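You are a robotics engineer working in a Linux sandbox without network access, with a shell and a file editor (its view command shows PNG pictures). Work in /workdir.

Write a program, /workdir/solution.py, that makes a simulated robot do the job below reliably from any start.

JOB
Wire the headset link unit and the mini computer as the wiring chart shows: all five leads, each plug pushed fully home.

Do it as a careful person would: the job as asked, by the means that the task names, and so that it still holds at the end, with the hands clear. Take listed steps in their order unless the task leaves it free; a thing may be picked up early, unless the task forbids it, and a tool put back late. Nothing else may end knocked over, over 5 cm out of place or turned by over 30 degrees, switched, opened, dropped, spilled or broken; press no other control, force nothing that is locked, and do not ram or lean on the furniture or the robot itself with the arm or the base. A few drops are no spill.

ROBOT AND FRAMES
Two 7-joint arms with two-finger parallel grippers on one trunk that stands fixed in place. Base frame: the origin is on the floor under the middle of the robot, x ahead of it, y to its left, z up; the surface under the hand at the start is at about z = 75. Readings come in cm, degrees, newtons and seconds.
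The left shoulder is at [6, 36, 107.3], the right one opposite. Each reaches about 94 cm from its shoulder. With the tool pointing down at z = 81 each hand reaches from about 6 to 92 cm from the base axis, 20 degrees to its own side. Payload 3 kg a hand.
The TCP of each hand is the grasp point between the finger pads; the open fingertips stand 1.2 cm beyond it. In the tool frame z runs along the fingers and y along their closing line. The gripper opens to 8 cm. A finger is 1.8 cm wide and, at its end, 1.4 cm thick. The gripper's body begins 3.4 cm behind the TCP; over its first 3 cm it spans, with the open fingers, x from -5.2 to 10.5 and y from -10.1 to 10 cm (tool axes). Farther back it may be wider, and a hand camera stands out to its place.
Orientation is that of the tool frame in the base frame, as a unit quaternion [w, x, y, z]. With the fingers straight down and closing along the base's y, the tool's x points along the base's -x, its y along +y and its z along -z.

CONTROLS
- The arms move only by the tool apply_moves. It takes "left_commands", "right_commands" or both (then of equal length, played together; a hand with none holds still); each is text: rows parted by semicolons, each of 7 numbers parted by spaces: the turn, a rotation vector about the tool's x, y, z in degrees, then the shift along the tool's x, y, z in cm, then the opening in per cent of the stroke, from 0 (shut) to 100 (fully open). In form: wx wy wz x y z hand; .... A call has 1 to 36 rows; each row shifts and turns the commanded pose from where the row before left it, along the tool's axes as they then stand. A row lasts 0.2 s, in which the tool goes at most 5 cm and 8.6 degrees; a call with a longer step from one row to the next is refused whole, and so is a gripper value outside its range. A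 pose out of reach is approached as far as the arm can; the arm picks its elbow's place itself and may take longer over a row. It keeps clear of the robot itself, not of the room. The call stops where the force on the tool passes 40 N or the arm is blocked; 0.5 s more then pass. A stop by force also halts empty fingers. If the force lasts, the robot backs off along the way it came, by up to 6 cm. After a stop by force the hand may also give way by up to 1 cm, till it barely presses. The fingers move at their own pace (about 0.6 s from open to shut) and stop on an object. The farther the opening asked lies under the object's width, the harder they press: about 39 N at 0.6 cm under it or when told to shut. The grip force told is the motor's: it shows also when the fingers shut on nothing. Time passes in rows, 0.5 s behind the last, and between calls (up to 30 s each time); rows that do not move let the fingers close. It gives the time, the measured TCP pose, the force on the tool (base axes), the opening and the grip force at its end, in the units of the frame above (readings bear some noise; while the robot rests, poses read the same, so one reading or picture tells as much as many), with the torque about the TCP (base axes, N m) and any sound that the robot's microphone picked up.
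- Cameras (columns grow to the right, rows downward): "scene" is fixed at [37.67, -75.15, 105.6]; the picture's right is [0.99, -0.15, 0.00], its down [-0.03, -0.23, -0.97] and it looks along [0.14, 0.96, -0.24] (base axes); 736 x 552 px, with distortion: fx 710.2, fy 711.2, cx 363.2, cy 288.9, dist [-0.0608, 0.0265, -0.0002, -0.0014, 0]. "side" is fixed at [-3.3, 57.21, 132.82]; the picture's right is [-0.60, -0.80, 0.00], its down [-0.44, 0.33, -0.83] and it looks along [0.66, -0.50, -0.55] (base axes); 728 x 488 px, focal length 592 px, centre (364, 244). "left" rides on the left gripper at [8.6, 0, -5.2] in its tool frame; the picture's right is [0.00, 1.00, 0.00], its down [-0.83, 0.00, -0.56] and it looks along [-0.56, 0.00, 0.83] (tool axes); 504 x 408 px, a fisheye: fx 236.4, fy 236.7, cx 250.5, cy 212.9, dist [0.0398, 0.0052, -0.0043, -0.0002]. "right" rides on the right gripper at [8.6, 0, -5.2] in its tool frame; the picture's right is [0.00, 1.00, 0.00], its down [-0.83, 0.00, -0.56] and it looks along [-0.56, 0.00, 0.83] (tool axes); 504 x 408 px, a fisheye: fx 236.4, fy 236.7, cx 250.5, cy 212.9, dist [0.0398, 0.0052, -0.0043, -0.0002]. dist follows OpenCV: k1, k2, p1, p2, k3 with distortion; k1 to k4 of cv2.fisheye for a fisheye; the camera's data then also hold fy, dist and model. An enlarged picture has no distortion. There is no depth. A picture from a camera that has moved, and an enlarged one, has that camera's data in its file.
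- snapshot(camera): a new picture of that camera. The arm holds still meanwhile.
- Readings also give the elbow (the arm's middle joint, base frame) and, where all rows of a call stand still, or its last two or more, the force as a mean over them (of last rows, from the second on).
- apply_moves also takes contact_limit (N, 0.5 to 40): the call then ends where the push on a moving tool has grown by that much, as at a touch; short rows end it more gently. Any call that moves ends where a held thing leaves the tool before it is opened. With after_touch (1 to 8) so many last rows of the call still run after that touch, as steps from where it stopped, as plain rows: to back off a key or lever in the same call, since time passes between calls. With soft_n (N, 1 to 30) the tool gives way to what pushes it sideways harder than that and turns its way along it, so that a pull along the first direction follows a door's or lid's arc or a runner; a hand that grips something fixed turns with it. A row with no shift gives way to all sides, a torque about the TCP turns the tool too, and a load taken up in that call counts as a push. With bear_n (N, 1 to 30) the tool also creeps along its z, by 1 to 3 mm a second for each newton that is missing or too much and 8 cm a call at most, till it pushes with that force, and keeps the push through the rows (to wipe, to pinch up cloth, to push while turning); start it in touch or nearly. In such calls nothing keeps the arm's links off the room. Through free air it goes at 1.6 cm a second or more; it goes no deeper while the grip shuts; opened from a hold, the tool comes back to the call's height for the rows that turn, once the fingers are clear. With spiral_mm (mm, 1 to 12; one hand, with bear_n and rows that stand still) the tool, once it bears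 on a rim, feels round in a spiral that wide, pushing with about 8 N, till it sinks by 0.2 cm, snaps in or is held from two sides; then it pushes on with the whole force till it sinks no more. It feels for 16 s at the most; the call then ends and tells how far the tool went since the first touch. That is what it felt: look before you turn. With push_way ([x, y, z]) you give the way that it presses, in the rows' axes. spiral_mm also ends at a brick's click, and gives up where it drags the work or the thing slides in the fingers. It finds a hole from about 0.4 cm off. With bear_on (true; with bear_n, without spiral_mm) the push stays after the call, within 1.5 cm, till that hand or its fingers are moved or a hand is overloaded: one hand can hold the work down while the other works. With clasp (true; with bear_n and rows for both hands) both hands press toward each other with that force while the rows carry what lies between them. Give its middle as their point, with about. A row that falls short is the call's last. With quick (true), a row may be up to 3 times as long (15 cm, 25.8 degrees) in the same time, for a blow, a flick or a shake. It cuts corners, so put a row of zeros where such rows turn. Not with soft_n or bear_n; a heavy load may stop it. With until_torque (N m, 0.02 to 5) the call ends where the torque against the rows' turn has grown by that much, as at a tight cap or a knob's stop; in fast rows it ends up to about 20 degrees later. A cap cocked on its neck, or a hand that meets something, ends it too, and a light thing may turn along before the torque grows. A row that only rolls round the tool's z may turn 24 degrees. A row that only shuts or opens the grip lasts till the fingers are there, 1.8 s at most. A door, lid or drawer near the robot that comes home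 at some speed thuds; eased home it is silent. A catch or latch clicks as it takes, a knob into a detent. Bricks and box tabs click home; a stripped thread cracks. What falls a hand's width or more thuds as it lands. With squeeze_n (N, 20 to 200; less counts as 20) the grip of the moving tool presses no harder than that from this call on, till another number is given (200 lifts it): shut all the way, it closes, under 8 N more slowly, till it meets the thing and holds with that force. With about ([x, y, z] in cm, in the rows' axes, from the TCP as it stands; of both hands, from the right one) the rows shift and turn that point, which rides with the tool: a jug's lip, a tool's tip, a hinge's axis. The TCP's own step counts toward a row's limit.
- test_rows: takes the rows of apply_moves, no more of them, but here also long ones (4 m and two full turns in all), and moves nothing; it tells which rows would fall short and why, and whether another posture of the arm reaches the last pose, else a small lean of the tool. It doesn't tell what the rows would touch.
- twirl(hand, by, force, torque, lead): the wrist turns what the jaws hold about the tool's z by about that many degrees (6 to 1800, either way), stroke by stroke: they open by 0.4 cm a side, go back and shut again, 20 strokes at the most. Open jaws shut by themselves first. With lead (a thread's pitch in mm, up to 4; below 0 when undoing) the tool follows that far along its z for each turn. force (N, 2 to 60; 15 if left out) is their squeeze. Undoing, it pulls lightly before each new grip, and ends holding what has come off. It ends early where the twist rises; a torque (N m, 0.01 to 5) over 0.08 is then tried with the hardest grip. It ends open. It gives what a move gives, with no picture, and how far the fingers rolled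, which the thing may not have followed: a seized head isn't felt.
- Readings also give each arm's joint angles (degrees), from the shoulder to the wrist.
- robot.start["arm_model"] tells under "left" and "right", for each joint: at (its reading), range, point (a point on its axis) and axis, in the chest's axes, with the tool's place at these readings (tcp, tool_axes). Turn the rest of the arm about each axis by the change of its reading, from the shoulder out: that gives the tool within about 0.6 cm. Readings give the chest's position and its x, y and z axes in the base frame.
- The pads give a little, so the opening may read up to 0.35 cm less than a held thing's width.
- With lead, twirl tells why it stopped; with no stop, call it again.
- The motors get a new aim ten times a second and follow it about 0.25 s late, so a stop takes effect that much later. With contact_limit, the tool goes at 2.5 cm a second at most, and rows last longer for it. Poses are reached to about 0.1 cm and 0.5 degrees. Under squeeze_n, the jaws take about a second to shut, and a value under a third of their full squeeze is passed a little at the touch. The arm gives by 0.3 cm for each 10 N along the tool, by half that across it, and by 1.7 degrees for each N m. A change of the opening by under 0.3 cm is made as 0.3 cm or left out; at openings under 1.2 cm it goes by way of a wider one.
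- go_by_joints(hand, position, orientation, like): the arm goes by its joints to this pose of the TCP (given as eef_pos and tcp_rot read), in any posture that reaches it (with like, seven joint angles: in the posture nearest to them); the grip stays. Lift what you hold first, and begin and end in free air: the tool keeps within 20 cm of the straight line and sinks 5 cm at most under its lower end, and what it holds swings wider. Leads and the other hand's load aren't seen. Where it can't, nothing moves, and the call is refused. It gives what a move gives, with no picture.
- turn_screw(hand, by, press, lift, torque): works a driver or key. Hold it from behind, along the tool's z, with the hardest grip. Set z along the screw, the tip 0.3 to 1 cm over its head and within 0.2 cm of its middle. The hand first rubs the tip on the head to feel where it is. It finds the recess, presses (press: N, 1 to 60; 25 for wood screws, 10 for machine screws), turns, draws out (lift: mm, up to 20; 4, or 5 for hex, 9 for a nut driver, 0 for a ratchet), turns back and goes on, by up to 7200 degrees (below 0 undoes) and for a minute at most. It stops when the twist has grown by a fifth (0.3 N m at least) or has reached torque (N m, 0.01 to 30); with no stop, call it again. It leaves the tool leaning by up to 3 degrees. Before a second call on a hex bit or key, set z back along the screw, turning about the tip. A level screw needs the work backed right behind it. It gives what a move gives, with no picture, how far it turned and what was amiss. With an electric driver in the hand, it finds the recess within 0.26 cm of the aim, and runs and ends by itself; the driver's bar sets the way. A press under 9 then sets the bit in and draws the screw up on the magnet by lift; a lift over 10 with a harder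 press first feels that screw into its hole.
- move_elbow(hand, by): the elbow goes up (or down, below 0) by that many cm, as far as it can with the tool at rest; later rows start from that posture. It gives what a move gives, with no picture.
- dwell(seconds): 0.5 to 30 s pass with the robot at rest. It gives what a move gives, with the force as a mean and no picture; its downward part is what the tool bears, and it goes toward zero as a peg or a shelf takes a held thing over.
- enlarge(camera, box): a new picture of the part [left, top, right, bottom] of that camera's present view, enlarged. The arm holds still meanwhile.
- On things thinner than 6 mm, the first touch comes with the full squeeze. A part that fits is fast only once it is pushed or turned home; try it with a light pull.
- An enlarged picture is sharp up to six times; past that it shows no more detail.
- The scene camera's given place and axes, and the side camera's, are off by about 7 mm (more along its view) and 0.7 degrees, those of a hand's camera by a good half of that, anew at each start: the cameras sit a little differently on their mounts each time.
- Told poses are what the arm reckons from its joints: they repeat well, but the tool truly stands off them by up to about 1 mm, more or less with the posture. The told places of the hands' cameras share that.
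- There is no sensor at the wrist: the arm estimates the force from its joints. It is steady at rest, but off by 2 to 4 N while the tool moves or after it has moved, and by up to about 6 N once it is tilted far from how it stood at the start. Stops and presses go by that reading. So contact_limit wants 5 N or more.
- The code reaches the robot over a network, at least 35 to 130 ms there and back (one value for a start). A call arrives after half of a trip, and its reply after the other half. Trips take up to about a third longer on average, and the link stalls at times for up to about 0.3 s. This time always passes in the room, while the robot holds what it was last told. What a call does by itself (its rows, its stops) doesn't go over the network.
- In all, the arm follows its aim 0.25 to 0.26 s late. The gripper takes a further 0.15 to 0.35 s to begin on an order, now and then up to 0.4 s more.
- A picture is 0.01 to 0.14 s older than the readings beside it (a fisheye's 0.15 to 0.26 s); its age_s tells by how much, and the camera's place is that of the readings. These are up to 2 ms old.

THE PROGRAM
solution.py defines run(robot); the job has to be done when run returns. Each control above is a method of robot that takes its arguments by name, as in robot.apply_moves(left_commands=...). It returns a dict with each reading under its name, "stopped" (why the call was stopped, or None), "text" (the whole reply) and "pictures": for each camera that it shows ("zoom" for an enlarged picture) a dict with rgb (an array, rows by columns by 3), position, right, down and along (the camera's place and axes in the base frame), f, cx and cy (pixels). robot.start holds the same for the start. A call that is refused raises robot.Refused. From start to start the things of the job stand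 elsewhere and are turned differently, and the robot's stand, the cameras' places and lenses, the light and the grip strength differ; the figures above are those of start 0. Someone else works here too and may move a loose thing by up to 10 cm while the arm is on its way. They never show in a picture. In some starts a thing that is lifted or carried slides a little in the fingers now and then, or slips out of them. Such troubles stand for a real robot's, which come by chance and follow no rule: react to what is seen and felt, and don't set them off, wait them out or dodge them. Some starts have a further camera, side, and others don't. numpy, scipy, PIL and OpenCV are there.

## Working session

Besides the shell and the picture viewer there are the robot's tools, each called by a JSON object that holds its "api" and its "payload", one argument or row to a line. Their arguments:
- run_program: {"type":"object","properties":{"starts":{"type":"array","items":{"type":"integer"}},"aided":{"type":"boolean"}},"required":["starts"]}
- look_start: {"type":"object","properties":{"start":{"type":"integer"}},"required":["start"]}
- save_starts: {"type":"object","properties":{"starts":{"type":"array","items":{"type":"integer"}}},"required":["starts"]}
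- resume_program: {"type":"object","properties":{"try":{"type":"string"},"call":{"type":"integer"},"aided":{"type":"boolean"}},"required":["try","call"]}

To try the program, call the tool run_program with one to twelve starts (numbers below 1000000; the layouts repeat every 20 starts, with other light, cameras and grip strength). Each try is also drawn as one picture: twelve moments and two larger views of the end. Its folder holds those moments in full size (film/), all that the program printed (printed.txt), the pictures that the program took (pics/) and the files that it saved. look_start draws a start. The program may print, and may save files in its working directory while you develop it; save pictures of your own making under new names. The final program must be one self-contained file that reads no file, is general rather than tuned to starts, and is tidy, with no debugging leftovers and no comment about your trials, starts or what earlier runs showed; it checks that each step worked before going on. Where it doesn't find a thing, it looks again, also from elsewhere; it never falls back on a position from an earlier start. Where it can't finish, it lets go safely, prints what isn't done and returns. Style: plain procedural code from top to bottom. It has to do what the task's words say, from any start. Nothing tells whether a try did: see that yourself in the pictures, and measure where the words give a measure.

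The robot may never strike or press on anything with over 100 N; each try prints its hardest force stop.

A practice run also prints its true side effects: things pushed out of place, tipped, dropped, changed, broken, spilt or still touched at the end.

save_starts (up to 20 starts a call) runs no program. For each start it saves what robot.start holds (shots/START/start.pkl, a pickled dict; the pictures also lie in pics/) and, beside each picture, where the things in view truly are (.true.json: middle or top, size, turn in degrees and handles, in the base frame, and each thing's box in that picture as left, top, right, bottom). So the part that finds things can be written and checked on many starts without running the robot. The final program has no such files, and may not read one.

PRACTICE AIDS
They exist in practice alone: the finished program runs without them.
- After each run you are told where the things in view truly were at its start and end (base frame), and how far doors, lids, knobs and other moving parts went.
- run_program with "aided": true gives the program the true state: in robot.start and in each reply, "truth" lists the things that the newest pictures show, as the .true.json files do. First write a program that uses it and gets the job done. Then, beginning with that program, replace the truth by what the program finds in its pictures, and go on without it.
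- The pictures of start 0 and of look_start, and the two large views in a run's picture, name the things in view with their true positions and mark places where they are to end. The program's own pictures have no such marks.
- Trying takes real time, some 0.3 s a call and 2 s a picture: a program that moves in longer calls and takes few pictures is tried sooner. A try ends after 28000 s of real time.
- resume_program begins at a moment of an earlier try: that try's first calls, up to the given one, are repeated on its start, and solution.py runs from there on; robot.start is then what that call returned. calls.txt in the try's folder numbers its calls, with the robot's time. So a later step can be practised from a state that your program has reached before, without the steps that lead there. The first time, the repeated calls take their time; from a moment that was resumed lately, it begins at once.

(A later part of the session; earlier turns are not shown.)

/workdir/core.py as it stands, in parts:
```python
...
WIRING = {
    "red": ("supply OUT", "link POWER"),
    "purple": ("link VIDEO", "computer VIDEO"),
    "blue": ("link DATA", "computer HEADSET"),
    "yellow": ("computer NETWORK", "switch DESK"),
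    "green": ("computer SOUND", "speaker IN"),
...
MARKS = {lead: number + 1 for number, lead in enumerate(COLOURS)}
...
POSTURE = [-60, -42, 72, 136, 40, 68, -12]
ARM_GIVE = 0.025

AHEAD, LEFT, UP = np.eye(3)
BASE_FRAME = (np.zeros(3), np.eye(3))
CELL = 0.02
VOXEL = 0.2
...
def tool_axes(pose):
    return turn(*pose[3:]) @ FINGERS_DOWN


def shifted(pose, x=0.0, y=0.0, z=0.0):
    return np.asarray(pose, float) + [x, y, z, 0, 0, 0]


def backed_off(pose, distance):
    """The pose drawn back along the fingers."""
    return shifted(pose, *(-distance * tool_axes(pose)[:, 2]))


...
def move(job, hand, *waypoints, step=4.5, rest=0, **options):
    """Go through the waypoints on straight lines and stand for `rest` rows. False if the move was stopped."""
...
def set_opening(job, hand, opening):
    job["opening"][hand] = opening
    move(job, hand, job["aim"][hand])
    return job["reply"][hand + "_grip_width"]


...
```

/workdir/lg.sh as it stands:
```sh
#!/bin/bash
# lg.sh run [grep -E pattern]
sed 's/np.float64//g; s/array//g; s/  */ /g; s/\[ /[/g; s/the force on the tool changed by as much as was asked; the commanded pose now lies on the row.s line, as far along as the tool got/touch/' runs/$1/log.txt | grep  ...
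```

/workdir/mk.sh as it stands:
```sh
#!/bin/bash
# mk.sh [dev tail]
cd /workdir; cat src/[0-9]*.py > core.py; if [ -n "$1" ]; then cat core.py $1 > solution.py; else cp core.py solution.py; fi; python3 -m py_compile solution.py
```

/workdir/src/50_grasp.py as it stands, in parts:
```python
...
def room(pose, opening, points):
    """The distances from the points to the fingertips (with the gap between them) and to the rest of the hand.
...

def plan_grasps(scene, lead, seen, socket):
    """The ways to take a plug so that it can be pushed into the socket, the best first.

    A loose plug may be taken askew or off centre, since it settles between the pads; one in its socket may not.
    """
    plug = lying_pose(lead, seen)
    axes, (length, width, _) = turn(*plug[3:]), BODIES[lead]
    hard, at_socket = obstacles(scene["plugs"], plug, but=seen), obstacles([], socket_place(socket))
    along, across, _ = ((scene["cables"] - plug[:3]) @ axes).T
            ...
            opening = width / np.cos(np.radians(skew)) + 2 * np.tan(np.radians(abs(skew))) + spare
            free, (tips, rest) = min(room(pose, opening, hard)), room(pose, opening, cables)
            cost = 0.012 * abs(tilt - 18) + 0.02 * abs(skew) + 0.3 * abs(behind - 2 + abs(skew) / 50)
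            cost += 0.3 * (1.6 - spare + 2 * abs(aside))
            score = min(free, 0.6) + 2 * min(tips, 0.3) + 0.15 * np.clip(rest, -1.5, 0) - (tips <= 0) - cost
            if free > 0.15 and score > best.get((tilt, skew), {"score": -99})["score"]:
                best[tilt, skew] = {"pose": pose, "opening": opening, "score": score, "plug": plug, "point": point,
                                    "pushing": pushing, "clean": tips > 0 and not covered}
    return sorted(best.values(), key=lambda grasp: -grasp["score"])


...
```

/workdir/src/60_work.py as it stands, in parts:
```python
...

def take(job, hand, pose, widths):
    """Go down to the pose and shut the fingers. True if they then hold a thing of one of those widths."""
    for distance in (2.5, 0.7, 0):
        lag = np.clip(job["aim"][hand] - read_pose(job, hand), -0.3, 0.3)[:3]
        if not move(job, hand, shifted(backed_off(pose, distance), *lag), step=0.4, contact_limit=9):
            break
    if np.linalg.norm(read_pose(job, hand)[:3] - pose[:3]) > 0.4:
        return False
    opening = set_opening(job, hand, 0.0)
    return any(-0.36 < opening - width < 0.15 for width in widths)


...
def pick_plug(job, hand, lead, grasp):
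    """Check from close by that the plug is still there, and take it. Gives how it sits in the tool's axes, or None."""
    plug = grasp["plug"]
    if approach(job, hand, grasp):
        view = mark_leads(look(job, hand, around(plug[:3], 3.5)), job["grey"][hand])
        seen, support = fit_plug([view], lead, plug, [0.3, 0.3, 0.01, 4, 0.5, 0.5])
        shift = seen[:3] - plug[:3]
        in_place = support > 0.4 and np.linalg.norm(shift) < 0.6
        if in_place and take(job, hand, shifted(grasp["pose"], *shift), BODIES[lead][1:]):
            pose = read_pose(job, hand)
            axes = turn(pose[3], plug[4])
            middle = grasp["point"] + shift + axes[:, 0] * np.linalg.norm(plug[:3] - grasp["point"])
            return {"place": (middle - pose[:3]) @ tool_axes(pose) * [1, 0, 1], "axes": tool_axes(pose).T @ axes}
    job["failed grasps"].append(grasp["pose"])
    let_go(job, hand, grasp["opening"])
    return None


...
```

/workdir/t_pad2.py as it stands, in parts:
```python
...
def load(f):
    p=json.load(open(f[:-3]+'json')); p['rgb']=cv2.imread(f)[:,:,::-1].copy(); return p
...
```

{"api": "resume_program", "payload": {
  "try": "029_start3205",
  "call": 210
}}

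```text
start 3205: the program ran to its end; ended at 372 s after 67 calls; force stops 0; side effects: none; picture: runs/030_start3205/film.png
truly, at the start (base frame, cm): red lead middle [28.6, 19.4, 75.2]; red plug middle [35.3, 28.4, 75.6], turned -53.0 degrees; red plug middle [39.0, 23.5, 75.6], turned -53.0 degrees; purple lead middle [38.9, 14.3, 75.4]; purple plug middle [49.0, 19.2, 75.6], turned -77.0 degrees; purple plug middle [50.0, 13.7, 75.6], turned -79.0 degrees; blue lead middle [39.7, 7.5, 75.4]; blue plug middle [50.9, 6.4, 75.5], turned -111.0 degrees; blue plug middle [48.5, 0.6, 75.5], turned -112.0 degrees; yellow lead middle [32.9, -3.2, 75.3]; yellow plug middle [44.2, -5.2, 75.7], turned -116.0 degrees; yellow plug middle [41.5, -10.7, 75.7], turned -116.0 degrees; green lead middle [33.5, -30.2, 75.3]; green plug middle [41.5, -21.9, 75.6], turned -60.0 degrees; green plug middle [44.6, -27.3, 75.6], turned -60.0 degrees; wiring chart middle [77.0, 10.9, 92.8], turned -98.0 degrees
truly, at the end (base frame, cm): red lead middle [44.4, 27.1, 77.3]; red plug middle [55.0, 31.5, 79.2], turned -90.0 degrees; red plug middle [54.9, 22.6, 79.3], turned -90.0 degrees; purple lead middle [48.1, 14.2, 79.7]; purple plug middle [54.9, 18.0, 79.2], turned -90.0 degrees; purple plug middle [54.7, 6.7, 79.3], turned -96.0 degrees; blue lead middle [44.9, 8.4, 77.8]; blue plug middle [54.8, 13.2, 79.4], turned -85.0 degrees; blue plug middle [54.9, 2.1, 79.2], turned -90.0 degrees; yellow lead middle [32.9, -3.2, 75.3]; yellow plug middle [44.2, -5.2, 75.7], turned -116.0 degrees; yellow plug middle [41.5, -10.7, 75.7], turned -116.0 degrees; green lead middle [33.5, -30.2, 75.3]; green plug middle [41.5, -21.9, 75.6], turned -60.0 degrees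; green plug middle [44.6, -27.3, 75.6], turned -60.0 degrees; sorter panel middle [51.0, -47.6, 81.1], turned 0.0 degrees
All five leads are plugged home.
```

```bash
cd /workdir && ./lg.sh 030_start3205 . 220; cat > t_pics.py <<'E'
import sys,glob,numpy as np,cv2
run=sys.argv[1]; F=sorted(glob.glob(f'runs/{run}/pics/*_zoom.png'),key=lambda f:int(f.split('/')[-1].split('_')[0]))
print(len(F))
sel=[F[int(i)] for i in sys.argv[2:]] or F
ims=[]
for f in sel:
    im=cv2.resize(np.clip(cv2.imread(f)[::-1,::-1]*1.5,0,255).astype(np.uint8),(300,300),interpolation=cv2.INTER_AREA); cv2.putText(im,f'{F.index(f)} '+f.split('/')[-1][:3],(3,15),0,0.5,(0,0,255),1); ims.append(im)
while len(ims)%5: ims.append(ims[0]*0)
cv2.imwrite('v/a.png',np.vstack([np.hstack(ims[k:k+5]) for k in range(0,len(ims),5)]))
E
python3 t_pics.py 030_start3205 4 6 7 8 9 10 -4 -3 -2 -1
```

```text
 285.0 #6 survey left [-9 43] r2+0 p2+0 b1+0 y0+1
 292.0 #12 survey left [-7.4 21.9 0. ] r0+1 p2+0 b1+1 y0+1
 292.0 #12 state blue in [0.13] [-3.9 4.3 0.9 -17. -5.3 3.7] todo ['link DATA']
 292.0 #13 plan link DATA (([-5.1, 4.7, 1.8, -17. , 23.7, 0. ]), (3.4), (-2.84), False)
 292.0 #13 DRAG None
 296.6 #15 near [-0.59 0.19 -0.01 -0.69 -0.52 -0.07] support 0.83
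 310.2 #23 survey left [-7.45 13.33 0. ] p1+0 b1+1 y0+1
 310.2 #23 state blue in [0.17] [-3.9 4.3 0.9 -16.6 -6.6 3.3] todo ['link DATA']
 310.2 #24 plan link DATA (([-5.3, 4.7, 1.6, -16.6, 29. , 0. ]), (3.4), (-2.6), False)
 310.2 #24 DRAG None
 314.8 #26 near [-0.11 0.01 0. -0.89 -0.11 0.05] support 0.79
 321.1 #30 take True [0.01 0.06 -0.05] 1.7 (1.8, 1.1) -78 -60 126 126 117 22 -57
 324.1 #32 held None
 324.1 #32 held None
 324.1 #32 held None
 324.1 #32 socket link DATA [0. 0.] width 1.7
 333.5 #42 push 0.38:8 0.25:10 0.08:14 0.07:21 0.32:17 0.09:23* 0.03:27 F [-15. -2. 1.] -82 -55 124 131 108 18 -43
 333.5 #42 plug_in link DATA True
 339.0 #45 STOP left stopped in row 7 (left hand): touch [-6.19 12.6 9.25 -0.02 28.96 -0.98] goal [-9. 13.01 22. -0. 29.27 -0.12] F [1.69 -2.7 -6.3 ] -73 -47 118 139 102 16 -39
 344.9 #47 STOP left stopped in row 5 (left hand): touch [-7.21 12.57 10.31 34.87 0.22 -0.07] goal [-9. 12.6 22. 35. 0. 0. ] F [0.3 -1.2 3.4] -76 -46 107 135 63 50 21
 359.0 #55 survey left [-7.4 21.9 0. ] p2+0 b2+0 y0+1
 359.0 #55 state blue in [-0.03 0.23] todo []
 362.7 #57 inspect link DATA [0.12 5.03]
 364.7 #59 inspect computer HEADSET [0.01 -0.1 ]
 366.8 #61 inspect link VIDEO [-0.02 -0.4 ]
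 368.8 #63 inspect computer VIDEO [0.16 -6.1 ]
 372.1 #64 END real 141
19
```

View /workdir/v/a.png

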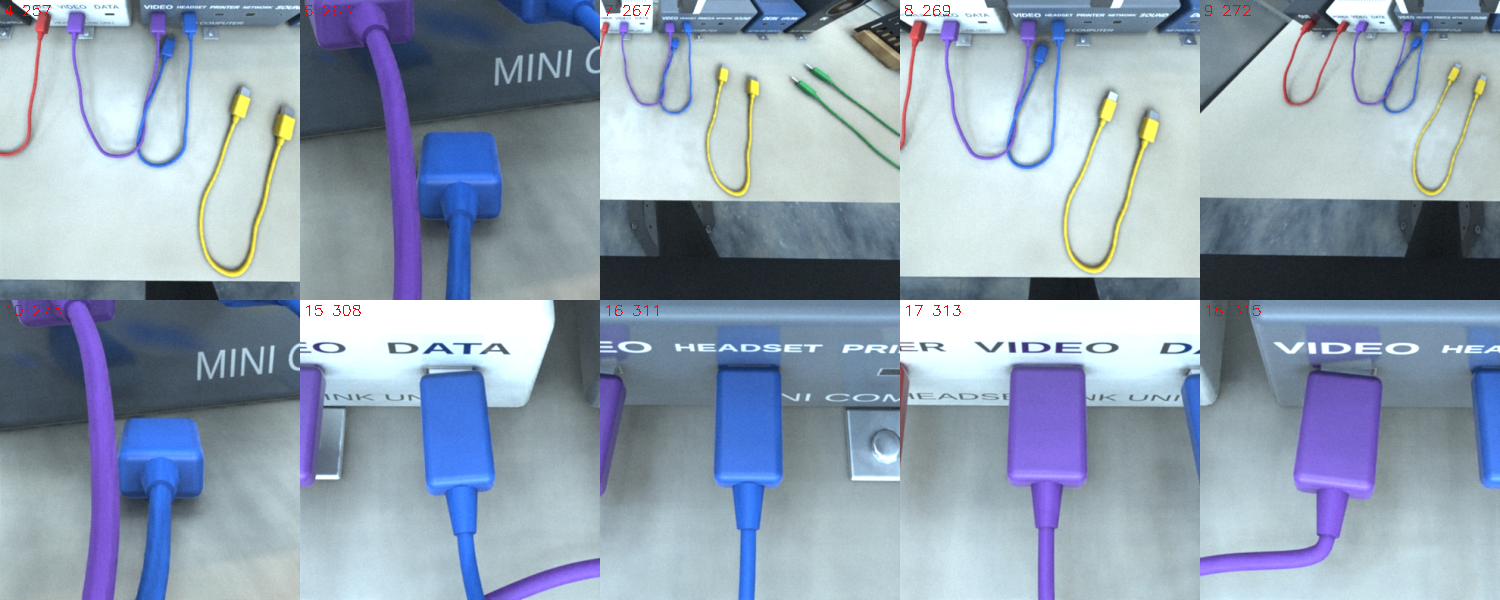

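```bash
cd /workdir && python3 - <<'E'
import glob,re
tot=0
for run in sorted(glob.glob('runs/02[1238]_*')+glob.glob('runs/017_*')):
    try: L=open(run+'/log.txt').read().split('\n')
    except: continue
    tot+=1; plans=[]; drag=None; state=''
    for i,l in enumerate(L):
        if ' state ' in l: plans=[]; drag=None; state=l
        if '  plan ' in l: plans.append(l)
        if 'DRAG' in l: drag=l
        if ' take ' in l and plans and not any(p.rstrip().endswith('True)') for p in plans) and (drag is None or 'None' in drag):
            nxt=[x for x in L[i+1:i+14] if re.search('plug_in|STOP|held None',x)]
            print(run[5:], 'seated' if 'todo' in state and not re.search(r'\] \[',state.split('todo')[0]) else 'loose', re.sub(r'np.float64|array| +',' ',plans[0])[7:100], drag and 'nodrag', '|', [re.sub(' +',' ',x)[10:40] for x in nxt][:3])
print(tot)
E
```

```text
017_start27 loose #285 plan computer VIDEO ( ([-13.5, 5.1, 1.5, -46.6, 12. , 0. ]),  (2.6),  (0.57), False) None | ['3 plug_in computer VIDEO True']
017_start59 loose #275 plan link DATA ( ([-7.6, 4.4, 1.6, 8.3, 24. , 0. ]),  (2.3),  (-1.73), False) None | ['9 plug_in link DATA True']
017_start59 loose #291 plan link DATA ( ([-5.6, 5.5, 1.6, 5.3, 18. , 0. ]),  (3.4),  (-2.34), False) None | ['9 plug_in link DATA True']
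021_start213 loose #251 plan link VIDEO ( ([-14.9, 13.4, 1.3, 61.6, 0. , 0. ]),  (3.8),  (-2.15), False) nodrag | ['8 plug_in link VIDEO True']
021_start219 loose #226 plan link DATA ( ([-6. , 5.5, 1.6, 9.4, 18. , 0. ]),  (3.4),  (-2.35), False) nodrag | ['7 STOP left stopped in row 1 (', '8 plug_in link DATA False']
021_start241 loose #290 plan link DATA ( ([-10.6, 3.9, 1.6, 26.8, 29. , 0. ]),  (3.5),  (-0.25), False) None | ['7 plug_in link DATA True']
021_start247 loose #283 plan computer VIDEO ( ([-14.2, 11.7, 1.6, -62. , 18. , 0. ]),  (4.2),  (0.86), False) None | ['2 plug_in computer VIDEO True']
022_start307 loose #281 plan computer VIDEO ( ([-14. , 5.1, 1.4, -57.5, 6. , 0. ]),  (3.8),  (-0.42), False) None | ['9 plug_in computer VIDEO True']
023_start320 seated #481 plan switch DESK ( ([ -2.2, -18.5, 4.6, -0.3, 18. , 0. ]),  (3.2),  (-2.32), False) None | []
023_start322 seated #483 plan switch DESK ( ([ -2.2, -18.5, 4.6, -0.2, 18. , 0. ]),  (3.2),  (-2.34), False) None | []
023_start335 loose #338 plan computer NETWORK ( ([-15.8, -0. , 1.6, 60.3, 18. , 0. ]),  (3.2),  (-2.06), False) None | ['0 plug_in computer NETWORK Tru']
49
```

{"api": "resume_program", "payload": {
  "try": "029_start3205",
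  "call": 235
}}

```text
start 3205: the program ran to its end; ended at 566 s after 151 calls; force stops 0; side effects: none; picture: runs/031_start3205/film.png
truly, at the start (base frame, cm): red lead middle [28.6, 19.4, 75.2]; red plug middle [35.3, 28.4, 75.6], turned -53.0 degrees; red plug middle [39.0, 23.5, 75.6], turned -53.0 degrees; purple lead middle [38.9, 14.3, 75.4]; purple plug middle [49.0, 19.2, 75.6], turned -77.0 degrees; purple plug middle [50.0, 13.7, 75.6], turned -79.0 degrees; blue lead middle [39.7, 7.5, 75.4]; blue plug middle [50.9, 6.4, 75.5], turned -111.0 degrees; blue plug middle [48.5, 0.6, 75.5], turned -112.0 degrees; yellow lead middle [32.9, -3.2, 75.3]; yellow plug middle [44.2, -5.2, 75.7], turned -116.0 degrees; yellow plug middle [41.5, -10.7, 75.7], turned -116.0 degrees; green lead middle [33.5, -30.2, 75.3]; green plug middle [41.5, -21.9, 75.6], turned -60.0 degrees; green plug middle [44.6, -27.3, 75.6], turned -60.0 degrees; wiring chart middle [77.0, 10.9, 92.8], turned -98.0 degrees
truly, at the end (base frame, cm): red lead middle [44.4, 27.1, 77.3]; red plug middle [55.0, 31.5, 79.2], turned -90.0 degrees; red plug middle [54.9, 22.6, 79.3], turned -90.0 degrees; purple lead middle [46.2, 12.8, 78.1]; purple plug middle [54.9, 18.0, 79.1], turned -90.0 degrees; purple plug middle [54.7, 6.6, 79.1], turned -91.0 degrees; blue lead middle [44.8, 7.6, 76.8]; blue plug middle [54.9, 13.4, 79.1], turned -90.0 degrees; blue plug middle [54.9, 2.2, 79.2], turned -92.0 degrees; yellow lead middle [32.9, -3.2, 75.3]; yellow plug middle [44.2, -5.2, 75.7], turned -116.0 degrees; yellow plug middle [41.5, -10.7, 75.7], turned -116.0 degrees; green lead middle [33.5, -30.2, 75.3]; green plug middle [41.5, -21.9, 75.6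], turned -60.0 degrees; green plug middle [44.6, -27.3, 75.6], turned -60.0 degrees; sorter panel middle [51.0, -47.6, 81.1], turned 0.0 degrees
All five leads are plugged home.
```

```bash
cd /workdir && ./lg.sh 031_start3205 . 170; python3 t_pics.py 031_start3205 $(python3 - <<'E'
import glob,json
F=sorted(glob.glob('runs/031_start3205/pics/*_zoom.json'),key=lambda f:int(f.split('/')[-1].split('_')[0]))
out=[];n=0
for i,f in enumerate(F):
    z=json.load(open(f))['position'][2]-75
    if abs(z-27)<0.7:
        n+=1
        if n%3==2 and i>3: out.append(i)
    else: out.append(i)
print(*out[:25])
E
)
```

```text
 330.1 #6 survey left [-9 43] r2+0 p2+0 b1+1 y0+1
 337.0 #12 survey left [-7.43 10.83 0. ] p1+0 b1+1 y0+1
 337.0 #12 state blue in [0.15] [-13.8 1.1 2.1 -73.2 -0.5 88.2] todo ['link DATA']
 337.0 #13 plan link DATA (([-13.8, 1.3, 2.5, -73.2, 11.5, 0. ]), (3.4), (-1.43), False)
 337.0 #13 DRAG None
 342.1 #15 near [0.1 -0.65 0. -2.24 -0.03 -0.08] support 0.71
 356.6 #22 survey left [-7.89 10.59 0. ] p1+0 b1+1 y0+1
 356.6 #22 state blue in [0.14] [-13.8 1. 2.1 -73.2 1.6 88.4] todo ['link DATA']
 356.6 #23 plan link DATA (([-13.8, 1.2, 2.6, -60.2, 13.6, 0. ]), (3.9), (-1.54), False)
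 356.6 #23 DRAG None
 361.6 #25 near [0.18 -0.55 0. -5.98 -0.01 0.24] support 0.54
 368.4 #29 take True [-0.01 0.04 0.01] 1.11 (1.8, 1.1) -78 -44 129 133 89 32 -80
 373.0 #31 held [-0.05 -0.29 -0.1 0.09 1.52 -1.29]
 373.0 #31 socket link DATA [0. 0.] width 1.11
 373.0 #31 plug_in link DATA False
 377.2 #32 STOP left stopped in row 17 (left hand): touch [-8.73 15.38 2.66 0.08 12.29 -0.03] goal [-8.7 15.39 1.31 0. 12. 0. ] F [1. -0.4 3.9] -81 -50 122 139 90 30 -31
 377.2 #32 LAY [-8.7 15.4 1.3 0. 12. 0. ] [-8.7 15.4 2.7 0.1 12.3 -0. ]
 391.6 #41 survey left [-7.4 21.9 0. ] r0+1 p2+0 b1+1 y0+1
 391.6 #41 state blue in [0.17] [-2.7 13. 0.9 -19.8 -9.4 10. ] todo ['link DATA']
 391.6 #42 plan link DATA (([-4.1, 13.2, 1.6, 6.2, 29. , 0. ]), (4.6), (-3.42), False)
 391.6 #43 DRAG blue behind 4.5 score 1.8 [-6.7 14.4 8.1] [-3. -0.5 20. ] from [-2.7 13. -19.8] to [-5.3 13.9 0.2]
 402.2 #48 take True [0.01 -0.02 0.03] 0.18 [0.37] -91 -49 124 132 72 42 -13
 418.9 #58 survey left [-7.39 21.95 0. ] r0+1 p2+0 b1+1 y0+1
 418.9 #58 state blue in [0.07] [-6.2 15.7 0.8 15.2 -9.6 1.3] todo ['link DATA']
 418.9 #59 plan link DATA (([-7.1, 15.4, 1.6, 15.2, 24. , 0. ]), (2.3), (-2.37), False)
 418.9 #60 DRAG blue behind 14.5 score 1.1 [-17.2 9.4 50.3] [-2.1 2.1 -20. ] from [-6.2 15.7 15.2] to [-6.8 13.6 -4.8]
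 430.0 #65 take True [-0.08 0.06 -0.03] 0.26 [0.37] -70 -48 121 142 79 40 36
 450.4 #76 survey left [-7.38 24.67 0. ] r1+0 p2+0 b1+1 y0+1
 450.4 #76 state blue in [0.21] [-7.6 14.9 0.7 -3.9 -10.7 6.4] todo ['link DATA']
 450.4 #77 plan link DATA (([-8.1, 14.9, 1.3, -3.9, 0. , 0. ]), (2.3), (-1.73), False)
 450.4 #78 DRAG blue behind 14.5 score 1.5 [-19.1 10.3 55.6] [0.2 3. -20. ] from [-7.6 14.9 -3.9] to [-6.5 13.7 -23.9]
 462.6 #83 take True [0.02 0.03 0.07] 0.3 [0.37] -68 -45 121 145 80 38 40
 483.0 #94 survey left [-7.42 23.89 0. ] r1+0 p2+0 b1+1 y0+1
 483.0 #94 state blue in [0.21] [-7.2 14.8 0.8 -15.2 -10.1 3.5] todo ['link DATA']
 483.0 #95 plan link DATA (([-7.5, 14.9, 1.5, -15.2, 12. , 0. ]), (2.3), (-1.98), False)
 487.8 #97 near [-0.16 -0. -0. -0.64 -0.11 -0.11] support 0.92
 493.1 #100 STOP left stopped in row 3 (left hand): touch [-7.75 14.98 2.35 -15.3 11.56 0.15] goal [-7.75 15. 1.43 -15.22 12. 0. ] F [-0.7 1. 5.6] -103 -35 141 138 79 15 
 493.1 #100 take False [-0.08 0.11 0.84] 2.29 (1.8, 1.1) -103 -35 141 138 79 15 -47
 506.6 #108 survey left [-7.39 23.8 0. ] r1+0 p2+0 b1+1 y0+1
 506.6 #108 state blue in [0.18] [-6.5 14.9 0.8 -15.6 -8.4 0.2] todo ['link DATA']
 506.6 #109 plan link DATA (([-7.3, 15.1, 1.6, -15.6, 18. , 0. ]), (2.3), (-2.08), False)
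 512.6 #111 near [-0.22 0.02 -0. -0.37 -0.13 -0.16] support 1.00
 518.8 #115 take True [0.15 0.04 0.16] 1.66 (1.8, 1.1) -141 -28 164 148 -17 -14 28
 521.8 #117 held [0.61 0.04 0.11 0.07 4.64 -0.23]
 521.8 #117 socket link DATA [-0.01 -0.08] width 1.66
 523.3 #119 held [0.11 0.03 -0.01 0.02 0.36 0.14]
 523.3 #119 socket link DATA [-0. -0.09] width 1.66
 531.6 #128 push 0.39:8 0.15:11 0.09:15 0.45:9* 0.09:16 0.01:22 F [-10. 1. 3.] -135 -25 163 139 4 6 26
 531.6 #128 plug_in link DATA True
 547.1 #133 posture left -38 -65 50 151 44 84 -16
 552.8 #139 survey left [-7.4 21.9 0. ] r0+1 p2+0 b2+0 y0+1
 552.8 #139 state blue in [0.02 0.14] todo []
 556.4 #141 inspect link DATA [0.05 -0.19]
 558.4 #143 inspect computer HEADSET [0.07 -1.69]
 560.7 #145 inspect link VIDEO [-0.01 -0.1 ]
 562.8 #147 inspect computer VIDEO [0.19 -1.45]
 566.1 #148 END real 256
38
```

View /workdir/v/a.png

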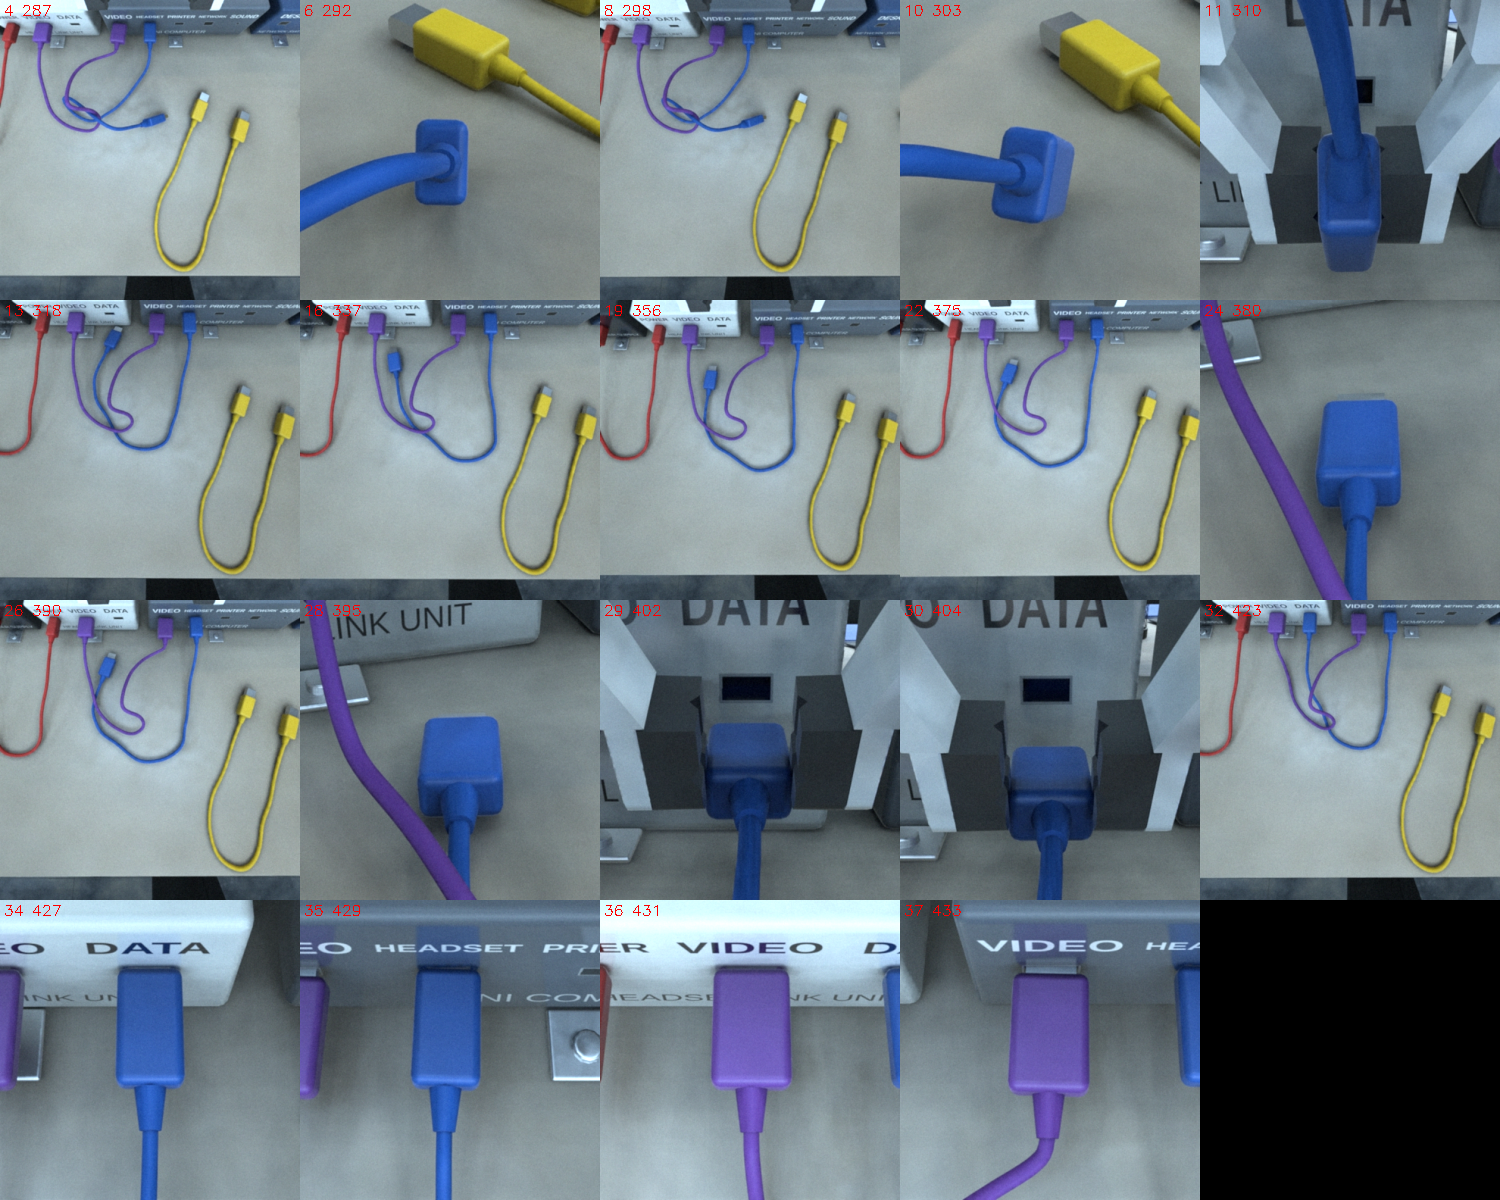

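```bash
cd /workdir && python3 - <<'E'
def rep(a,b):
    global s
    assert s.count(a)==1,a
    s=s.replace(a,b)
p='src/00_head.py'; s=open(p).read()
rep('''ARM_GIVE = 0.025
''','''ARM_GIVE = 0.025

# How far back from a grasp the fingertips just clear the top of a plug.
HOVER = 1.8
''')
open(p,'w').write(s)
p='src/50_grasp.py'; s=open(p).read()
rep('''def plan_grasps(''','''def way_past(pose, opening, cables, hard):
    """If cables hang over a grasp: the least shift to the side at which the shut fingers get down past them."""
    if room(backed_off(pose, HOVER + 1.2), opening, cables)[0] <= 0:
        for aside in sorted(np.arange(-2.4, 2.5, 0.2), key=abs):
            entry = shifted(backed_off(pose, HOVER), *(aside * tool_axes(pose)[:, 1]))
            if room(entry, 0.2, cables)[0] > 0.1 and min(room(entry, 0.2, hard)) > 0.15:
                return aside * tool_axes(pose)[:, 1]
    return None


def plan_grasps(''')
rep('''    return sorted(best.values(), key=lambda grasp: -grasp["score"])
''','''    for grasp in best.values():
        grasp["entry"] = way_past(grasp["pose"], grasp["opening"], cables, hard)
    return sorted(best.values(), key=lambda grasp: -grasp["score"])
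''')
open(p,'w').write(s)
p='src/60_work.py'; s=open(p).read()
rep('''def take(job''','''def part_cables(job, hand, pose, entry):
    """Slip the shut fingers down beside the cables that hang over a grasp, then centre and open them below these."""
    opening, over = job["opening"][hand], backed_off(pose, HOVER)
    set_opening(job, hand, 0.2)
    move(job, hand, shifted(backed_off(pose, 6), *entry), shifted(over, *entry), over, step=0.4, contact_limit=9)
    set_opening(job, hand, opening)


def take(job''')
rep("(2.5, 0.7, 0)","(HOVER, 0.7, 0)")
rep('''        if in_place and take(''','''        if in_place and grasp["entry"] is not None:
            part_cables(job, hand, shifted(grasp["pose"], *shift), grasp["entry"])
        if in_place and take(''')
open(p,'w').write(s)
E
./mk.sh; cat > t_w.py <<'E'
import pickle,glob,re,numpy as np
from core import *
np.set_printoptions(suppress=True,precision=1,linewidth=200)
cases=[('017_start27',285,'computer VIDEO'),('017_start59',275,'link DATA'),('017_start59',291,'link DATA'),('021_start213',251,'link VIDEO'),('021_start219',226,'link DATA'),('021_start241',290,'link DATA'),('021_start247',283,'computer VIDEO'),('022_start307',281,'computer VIDEO'),('023_start335',338,'computer NETWORK'),('030_start3205',13,'link DATA'),('030_start3205',24,'link DATA'),('031_start3205',60,'link DATA'),('031_start3205',95,'link DATA'),('031_start3205',109,'link DATA')]
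for run,n,sock in cases:
    f=max((f for f in glob.glob(f'runs/{run}/survey*.pkl') if int(f[-7:-4])<=n),key=lambda f:int(f[-7:-4]))
    scene=pickle.load(open(f,'rb'))['scene']; lead=next(l for l in WIRING if sock in WIRING[l])
    for plug in scene['loose'][lead]:
        G=plan_grasps(scene,lead,plug,sock)
        print(run,n,lead,plug,len(G))
        for g in G[:4]:
            c=scene['cables'][scene['marks']!=MARKS[lead]]; x,y,z=((c-g['pose'][:3])@tool_axes(g['pose'])).T; k=(abs(x)<0.9)&(abs(y)<g['opening']/2+1.4)&(z<1.2)
            print('    ',g['pose'],'%.1f %.2f'%(g['opening'],g['score']),g['clean'],g['entry'],'| y',np.percentile(y[k],[5,50,95]) if k.any() else '', 'z',np.percentile(z[k],[5,50,95]) if k.any() else '')
E
python3 t_w.py
```

```text
017_start27 285 purple [-12.8   4.3   0.6 -46.6   0.2   0.5] 30
     [-13.5   5.1   1.5 -46.6  12.    0. ] 2.6 0.57 False None | y  z 
     [-13.4   4.9   1.6 -46.6  18.    0. ] 2.6 0.51 False None | y  z 
     [-13.5   5.    1.4 -46.6   6.    0. ] 2.6 0.50 False None | y  z 
     [-13.4   4.9   1.4 -46.6   0.    0. ] 2.6 0.45 False None | y  z 
017_start59 275 blue [-6.2  4.6  0.5  8.3  1.5 -3.2] 28
     [-7.6  4.4  1.6  8.3 24.   0. ] 2.3 -1.73 False [-0.  0.  0.] | y [2.2 2.4 2.5] z [-2.2 -1.8 -1.2]
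     [-7.3  4.4  1.6  8.3 29.   0. ] 2.3 -1.74 False [-0.  0.  0.] | y [2.1 2.4 2.5] z [-2.3 -1.8 -1.3]
     [-7.4  4.4  1.6  8.3 18.   0. ] 2.3 -1.74 False [-0.  0. -0.] | y [2.  2.3 2.5] z [-2.5 -1.9 -1.4]
     [-7.   4.4  1.6 21.3 18.   0. ] 2.8 -2.11 False [-0.  0.  0.] | y [2.2 2.5 2.8] z [-2.3 -1.8 -1.4]
017_start59 291 blue [-4.8  5.6  0.6  5.3  2.9  7.1] 19
     [-5.6  5.5  1.6  5.3 18.   0. ] 3.4 -2.34 False [ 0.1 -1.4 -0. ] | y [0.5 0.8 1.1] z [-2.4 -1.2  0.8]
     [-5.8  5.5  1.6  5.3 24.   0. ] 3.4 -2.42 False [ 0.1 -1.4 -0. ] | y [0.5 0.9 1.2] z [-2.2 -1.1  0.9]
     [-5.5  5.5  1.5  5.3 12.   0. ] 3.4 -2.45 False [ 0.1 -1.6 -0. ] | y [0.4 0.8 1.1] z [-2.6 -1.4  0.8]
     [-5.9  5.5  1.6  5.3 29.   0. ] 3.4 -2.48 False [ 0.1 -1.2 -0. ] | y [0.5 0.9 1.2] z [-2.  -1.   0.9]
021_start213 251 purple [-14.6  13.2   0.7  48.6  -2.4   1. ] 30
     [-14.9  13.4   1.3  61.6   0.    0. ] 3.8 -2.15 False None | y [-3.3 -2.9 -2.5] z [-1.6 -1.2 -0.5]
     [-14.9  13.4   1.3  74.6   0.    0. ] 4.5 -2.23 False None | y [-3.5 -3.2 -2.8] z [-1.7 -1.4 -0.9]
     [-15.1  12.6   1.6  48.6  18.    0. ] 3.7 -2.29 False [-0.6  0.5  0. ] | y [-2.4 -1.8 -1.2] z [-1.2 -0.5  0. ]
     [-14.9  13.3   1.4  61.6   6.    0. ] 3.8 -2.35 False [-0.2  0.1 -0. ] | y [-3.2 -2.8 -2.3] z [-1.5 -1.  -0.5]
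021_start219 226 blue [-5.2  5.7  0.5  9.4  4.2 -1.5] 21
     [-6.   5.5  1.6  9.4 18.   0. ] 3.4 -2.35 False [ 0.2 -1.4 -0. ] | y [0.5 0.9 1.4] z [-2.9 -2.2 -1. ]
     [-6.2  5.5  1.6  9.4 24.   0. ] 3.4 -2.43 False [ 0.2 -1.2 -0. ] | y [0.5 1.1 1.6] z [-2.9 -2.1 -1.1]
     [-5.9  5.6  1.5  9.4 12.   0. ] 3.4 -2.44 False [ 0.2 -1.4 -0. ] | y [0.4 0.8 1.2] z [-3.  -2.2 -0.8]
     [-6.3  5.5  1.6  9.4 29.   0. ] 3.4 -2.48 False [ 0.2 -1.2 -0. ] | y [0.7 1.2 1.8] z [-2.8 -2.1 -1. ]
021_start241 290 blue [-9.3  4.7  0.5 13.8 -3.6  1.7] 30
     [-10.6   3.9   1.6  26.8  29.    0. ] 3.5 -0.25 False None | y  z 
     [-10.7   4.1   1.6  39.8  29.    0. ] 3.5 -0.42 False None | y  z 
     [-10.6   4.2   1.6  39.8  24.    0. ] 3.5 -0.47 False None | y  z 
     [-10.8   4.3   1.6  13.8  29.    0. ] 2.3 -1.18 False None | y [2.4 2.5 2.5] z [-1.2 -0.8 -0.8]
021_start247 283 purple [-13.8  11.1   0.6 -49.   -6.3   0.1] 30
     [-14.2  11.7   1.6 -62.   18.    0. ] 4.2 0.86 False None | y  z 
     [-14.2  11.6   1.5 -62.   12.    0. ] 4.2 0.79 False None | y  z 
     [-14.3  11.9   1.6 -62.   24.    0. ] 4.2 0.77 False None | y  z 
     [-14.4  12.    1.6 -62.   29.    0. ] 4.2 0.71 False None | y  z 
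022_start307 281 purple [-13.5   4.1   0.6 -44.5  -2.9  -0.2] 30
     [-14.    5.1   1.4 -57.5   6.    0. ] 3.8 -0.42 False None | y  z 
     [-13.9   5.    1.3 -70.5   0.    0. ] 4.5 -0.66 False None | y  z 
     [-14.3   4.9   1.5 -44.5  12.    0. ] 2.6 -1.13 False None | y [-2.7 -2.7 -2.7] z [0.  0.4 0.7]
     [-14.1   4.7   1.6 -44.5  18.    0. ] 2.6 -1.21 False [0.3 0.3 0. ] | y [-2.7 -2.7 -1.5] z [-4.9  0.6  1.1]
023_start335 338 yellow [-15.6   0.3   0.8  60.3  -3.5  -0.5] 30
     [-15.8  -0.    1.6  60.3  18.    0. ] 3.2 -2.06 False [ 1.6 -0.9 -0. ] | y [-2.9 -1.9  1.8] z [-3.3  0.7  1.1]
     [-15.7   0.    1.5  73.3  12.    0. ] 3.7 -2.06 False [ 1.1 -0.3 -0. ] | y [-3.1 -2.2  1.7] z [-0.1  0.6  1.1]
     [-16.2  -0.1   1.5  60.3  12.    0. ] 2.8 -2.07 False [-1.2  0.7  0. ] | y [-2.7 -1.5  1.4] z [-3.3  0.8  1.2]
     [-16.3  -0.9   1.6  60.3  29.    0. ] 3.2 -2.09 False [ 1.6 -0.9  0. ] | y [-2.3 -1.2  1.5] z [-2.8  0.9  1.2]
030_start3205 13 blue [ -3.9   4.3   0.9 -17.   -5.3   3.7] 6
     [ -5.1   4.7   1.8 -17.   23.7   0. ] 3.4 -2.84 False [-0.4 -1.1  0. ] | y [0.8 1.1 1.5] z [-3.2 -2.4 -1.6]
     [-5.1  4.6  1.8 -4.  23.7  0. ] 3.9 -2.94 False [-0.1 -0.8  0. ] | y [1.1 1.4 1.6] z [-3.1 -2.3 -1.5]
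     [-5.   4.6  1.7 -4.  18.7  0. ] 3.9 -2.95 False [-0.1 -0.8 -0. ] | y [1.1 1.4 1.6] z [-3.3 -2.5 -1.6]
     [-4.9  4.6  1.5 -4.  12.7  0. ] 3.9 -3.18 False [-0.1 -0.8 -0. ] | y [1.1 1.4 1.6] z [-3.4 -2.6 -1.9]
030_start3205 24 blue [ -3.9   4.3   0.9 -16.6  -6.6   3.3] 11
     [ -5.2   4.7   1.6 -16.6  24.    0. ] 3.4 -2.56 False [-0.3 -1.   0. ] | y [0.7 1.1 1.5] z [-3.3 -2.5 -1.9]
     [ -5.3   4.7   1.6 -16.6  29.    0. ] 3.4 -2.60 False [-0.3 -1.1 -0. ] | y [0.7 1.1 1.4] z [-3.3 -2.5 -1.9]
     [-4.8  4.5  1.6 -3.6 24.   0. ] 3.9 -2.71 False [-0.  -0.6 -0. ] | y [1.2 1.5 1.8] z [-3.3 -2.6 -2. ]
     [-5.1  4.6  1.6 -3.6 18.   0. ] 3.9 -2.81 False [-0.  -0.6 -0. ] | y [1.1 1.4 1.7] z [-3.2 -2.5 -1.9]
031_start3205 60 blue [-6.2 15.7  0.8 15.2 -9.6  1.3] 13
     [-7.1 15.4  1.6 15.2 24.   0. ] 2.3 -2.37 False [ 0.1 -0.4 -0. ] | y [1.8 2.1 2.3] z [-2.5 -1.9 -1.3]
     [-7.4 15.3  1.6 15.2 18.   0. ] 2.3 -2.40 False [ 0.1 -0.4 -0. ] | y [1.7 2.1 2.3] z [-2.5 -1.8 -1.3]
     [-7.2 15.4  1.6 15.2 29.   0. ] 3.4 -2.53 False [ 0.2 -0.6 -0. ] | y [1.3 2.1 2.3] z [-3.6 -1.9 -1.3]
     [-6.6 15.6  1.6  2.2 18.   0. ] 3.9 -2.68 False [ 0.  -0.2 -0. ] | y [1.6 1.8 2. ] z [-2.5 -2.1 -1.6]
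031_start3205 95 blue [ -7.2  14.8   0.8 -15.2 -10.1   3.5] 21
     [ -7.5  14.9   1.5 -15.2  12.    0. ] 2.3 -1.98 False [0. 0. 0.] | y [2.  2.3 2.5] z [-2.6 -2.2 -1.8]
     [ -7.7  14.6   1.6 -15.2  18.    0. ] 3.0 -2.02 False None | y [2.1 2.6 2.8] z [-2.5 -2.1 -1.7]
     [ -7.8  15.    1.4 -15.2   6.    0. ] 2.3 -2.15 False [0. 0. 0.] | y [2.  2.3 2.5] z [-2.6 -2.1 -1.7]
     [ -7.8  14.9   1.6 -15.2  24.    0. ] 2.3 -2.27 False None | y [1.6 2.1 2.5] z [-2.4 -2.  -1.7]
031_start3205 109 blue [ -6.5  14.9   0.8 -15.6  -8.4   0.2] 19
     [ -7.3  15.1   1.6 -15.6  18.    0. ] 2.3 -2.08 False None | y [1.9 2.2 2.5] z [-1.7 -1.1 -0.6]
     [ -7.2  15.1   1.5 -15.6  12.    0. ] 2.3 -2.13 False None | y [1.9 2.2 2.5] z [-1.9 -1.3 -0.7]
     [ -7.1  15.1   1.6 -15.6  24.    0. ] 2.3 -2.27 False None | y [1.9 2.2 2.5] z [-1.7 -1.2 -0.8]
     [-7.  14.9  1.6 -2.6 18.   0. ] 2.8 -2.40 False [0. 0. 0.] | y [2.2 2.4 2.7] z [-1.6 -1.  -0.6]
```

```bash
cd /workdir && ./mk.sh dev5.py; ./lg.sh 021_start219 'calibrate|survey|state|plan|plug_in|DRAG' 140 | sed -n 1,60p | grep -B8 -A3 '#226'; ./lg.sh 017_start59 'calibrate|survey|state|plan|plug_in|DRAG' 140 | grep -B7 -A2 '#291'; python3 t_recal.py 021_start219 | tail -1;  python3 t_recal.py 017_start59 | tail -1; ./lg.sh 021_start219 calibrate;  ./lg.sh 017_start59 calibrate
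```

```text
 251.1 #187 state red in [0.24 -0.13] todo []
 260.2 #195 survey left [-9.31 13.84 0. ] p1+0 b0+2 y0+1
 260.2 #195 state blue in [] [-7.7 4.9 0.6 32. -7. -0.9] [-4.3 -0.4 0.6 31.8 0.5 -12.1] todo ['link DATA', 'computer HEADSET']
 260.2 #196 plan link DATA (([-8.8, 4.2, 1.6, 32. , 18. , 0. ]), (3.4), (1.05), False)
 260.2 #197 plan computer HEADSET (([-5. , -0.7, 1.5, 18.8, 12. , 0. ]), (3.9), (0.66), True)
 284.2 #216 plug_in computer HEADSET True
 300.5 #225 survey left [-7.4 13.87 0. ] p1+0 b1+1 y0+1
 300.5 #225 state blue in [0.12] [-5.2 5.7 0.5 9.4 4.2 -1.5] todo ['link DATA']
 300.5 #226 plan link DATA (([-6. , 5.5, 1.6, 9.4, 18. , 0. ]), (3.4), (-2.35), False)
 300.5 #226 DRAG None
 358.3 #278 plug_in link DATA False
 377.8 #290 survey left [-7.4 14.68 0. ] p1+0 b1+1 y0+1
 377.8 #290 state blue in [0.17] [-4.8 5.2 0.7 6.3 0.5 -1.1] todo ['link DATA']
 344.7 #258 plan link DATA (([-7.9, 5. , 1.6, 34. , 29. , 0. ]), (2.8), (-1.86), False)
 344.7 #259 DRAG blue behind 4.5 score 3.9 [-10.7 4.2 16. ] [-5.1 -2. -20. ] from [-6.6 5.7 21. ] to [-11.5 2.2 1. ]
 374.5 #274 survey left [-7.46 14.66 0. ] p1+0 b1+1 y0+1
 374.5 #274 state blue in [0.17] [-6.2 4.6 0.5 8.3 1.5 -3.2] todo ['link DATA']
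 374.5 #275 plan link DATA (([-7.6, 4.4, 1.6, 8.3, 24. , 0. ]), (2.3), (-1.73), False)
 400.4 #290 survey left [-7.45 13.59 0. ] p1+0 b1+1 y0+1
 400.4 #290 state blue in [0.11] [-4.8 5.6 0.6 5.3 2.9 7.1] todo ['link DATA']
 400.4 #291 plan link DATA (([-5.6, 5.5, 1.6, 5.3, 18. , 0. ]), (3.4), (-2.34), False)
 422.8 #309 plug_in link DATA True
 438.2 #318 survey left [-7.45 21.9 0. ] r0+1 p2+0 b2+0 y0+1
{'left': [[66.531, -4.475, 74.944], 0.197, [0.538, 0.002, -0.041, -0.514, -0.051, -0.252]], 'right': [[66.398, -4.479, 75.059], 0.02, [-0.135, -0.508, 0.616, -0.691, 0.338, -0.349]]}
{'left': [[66.439, -4.541, 74.965], -0.004, [-0.117, 0.001, -0.234, 0.112, -0.212, 0.379]], 'right': [[66.559, -4.561, 75.079], -0.002, [0.25, 0.125, 0.297, -0.66, -0.214, -0.378]]}
 24.2 #24 calibrate left True [66.53 -4.47 74.96] [0.56 0.03 -0.04 -0.48 -0.08 -0.27]
 53.7 #51 calibrate right True [66.41 -4.46 75.06] [-0.11 -0.45 0.63 -0.54 0.32 -0.35]
 22.7 #24 calibrate left True [66.45 -4.54 75.02] [-0.13 0.07 -0.25 0.18 -0.19 0.38]
 50.7 #51 calibrate right True [66.55 -4.51 75.04] [0.36 0.03 0.31 -0.83 -0.33 -0.44]
```

{"api": "resume_program", "payload": {
  "try": "029_start3205",
  "call": 210
}}

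```text
start 3205: the program ran to its end; ended at 347 s after 52 calls; force stops 0; side effects: none; picture: runs/032_start3205/film.png
truly, at the start (base frame, cm): red lead middle [28.6, 19.4, 75.2]; red plug middle [35.3, 28.4, 75.6], turned -53.0 degrees; red plug middle [39.0, 23.5, 75.6], turned -53.0 degrees; purple lead middle [38.9, 14.3, 75.4]; purple plug middle [49.0, 19.2, 75.6], turned -77.0 degrees; purple plug middle [50.0, 13.7, 75.6], turned -79.0 degrees; blue lead middle [39.7, 7.5, 75.4]; blue plug middle [50.9, 6.4, 75.5], turned -111.0 degrees; blue plug middle [48.5, 0.6, 75.5], turned -112.0 degrees; yellow lead middle [32.9, -3.2, 75.3]; yellow plug middle [44.2, -5.2, 75.7], turned -116.0 degrees; yellow plug middle [41.5, -10.7, 75.7], turned -116.0 degrees; green lead middle [33.5, -30.2, 75.3]; green plug middle [41.5, -21.9, 75.6], turned -60.0 degrees; green plug middle [44.6, -27.3, 75.6], turned -60.0 degrees; wiring chart middle [77.0, 10.9, 92.8], turned -98.0 degrees
truly, at the end (base frame, cm): red lead middle [44.4, 27.1, 77.3]; red plug middle [55.0, 31.5, 79.2], turned -90.0 degrees; red plug middle [54.9, 22.6, 79.3], turned -90.0 degrees; purple lead middle [44.9, 13.3, 77.1]; purple plug middle [54.9, 18.0, 79.2], turned -90.0 degrees; purple plug middle [54.8, 6.7, 79.1], turned -95.0 degrees; blue lead middle [44.3, 6.2, 76.6]; blue plug middle [54.1, 5.9, 75.7], turned -117.0 degrees; blue plug middle [54.9, 2.1, 79.2], turned -90.0 degrees; yellow lead middle [32.9, -3.2, 75.3]; yellow plug middle [44.2, -5.2, 75.7], turned -116.0 degrees; yellow plug middle [41.5, -10.7, 75.7], turned -116.0 degrees; green lead middle [33.5, -30.2, 75.3]; green plug middle [41.5, -21.9, 75.6], turned -60.0 degrees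; green plug middle [44.6, -27.3, 75.6], turned -60.0 degrees; sorter panel middle [51.0, -47.6, 81.1], turned 0.0 degrees
Not done: blue lead to link DATA
```

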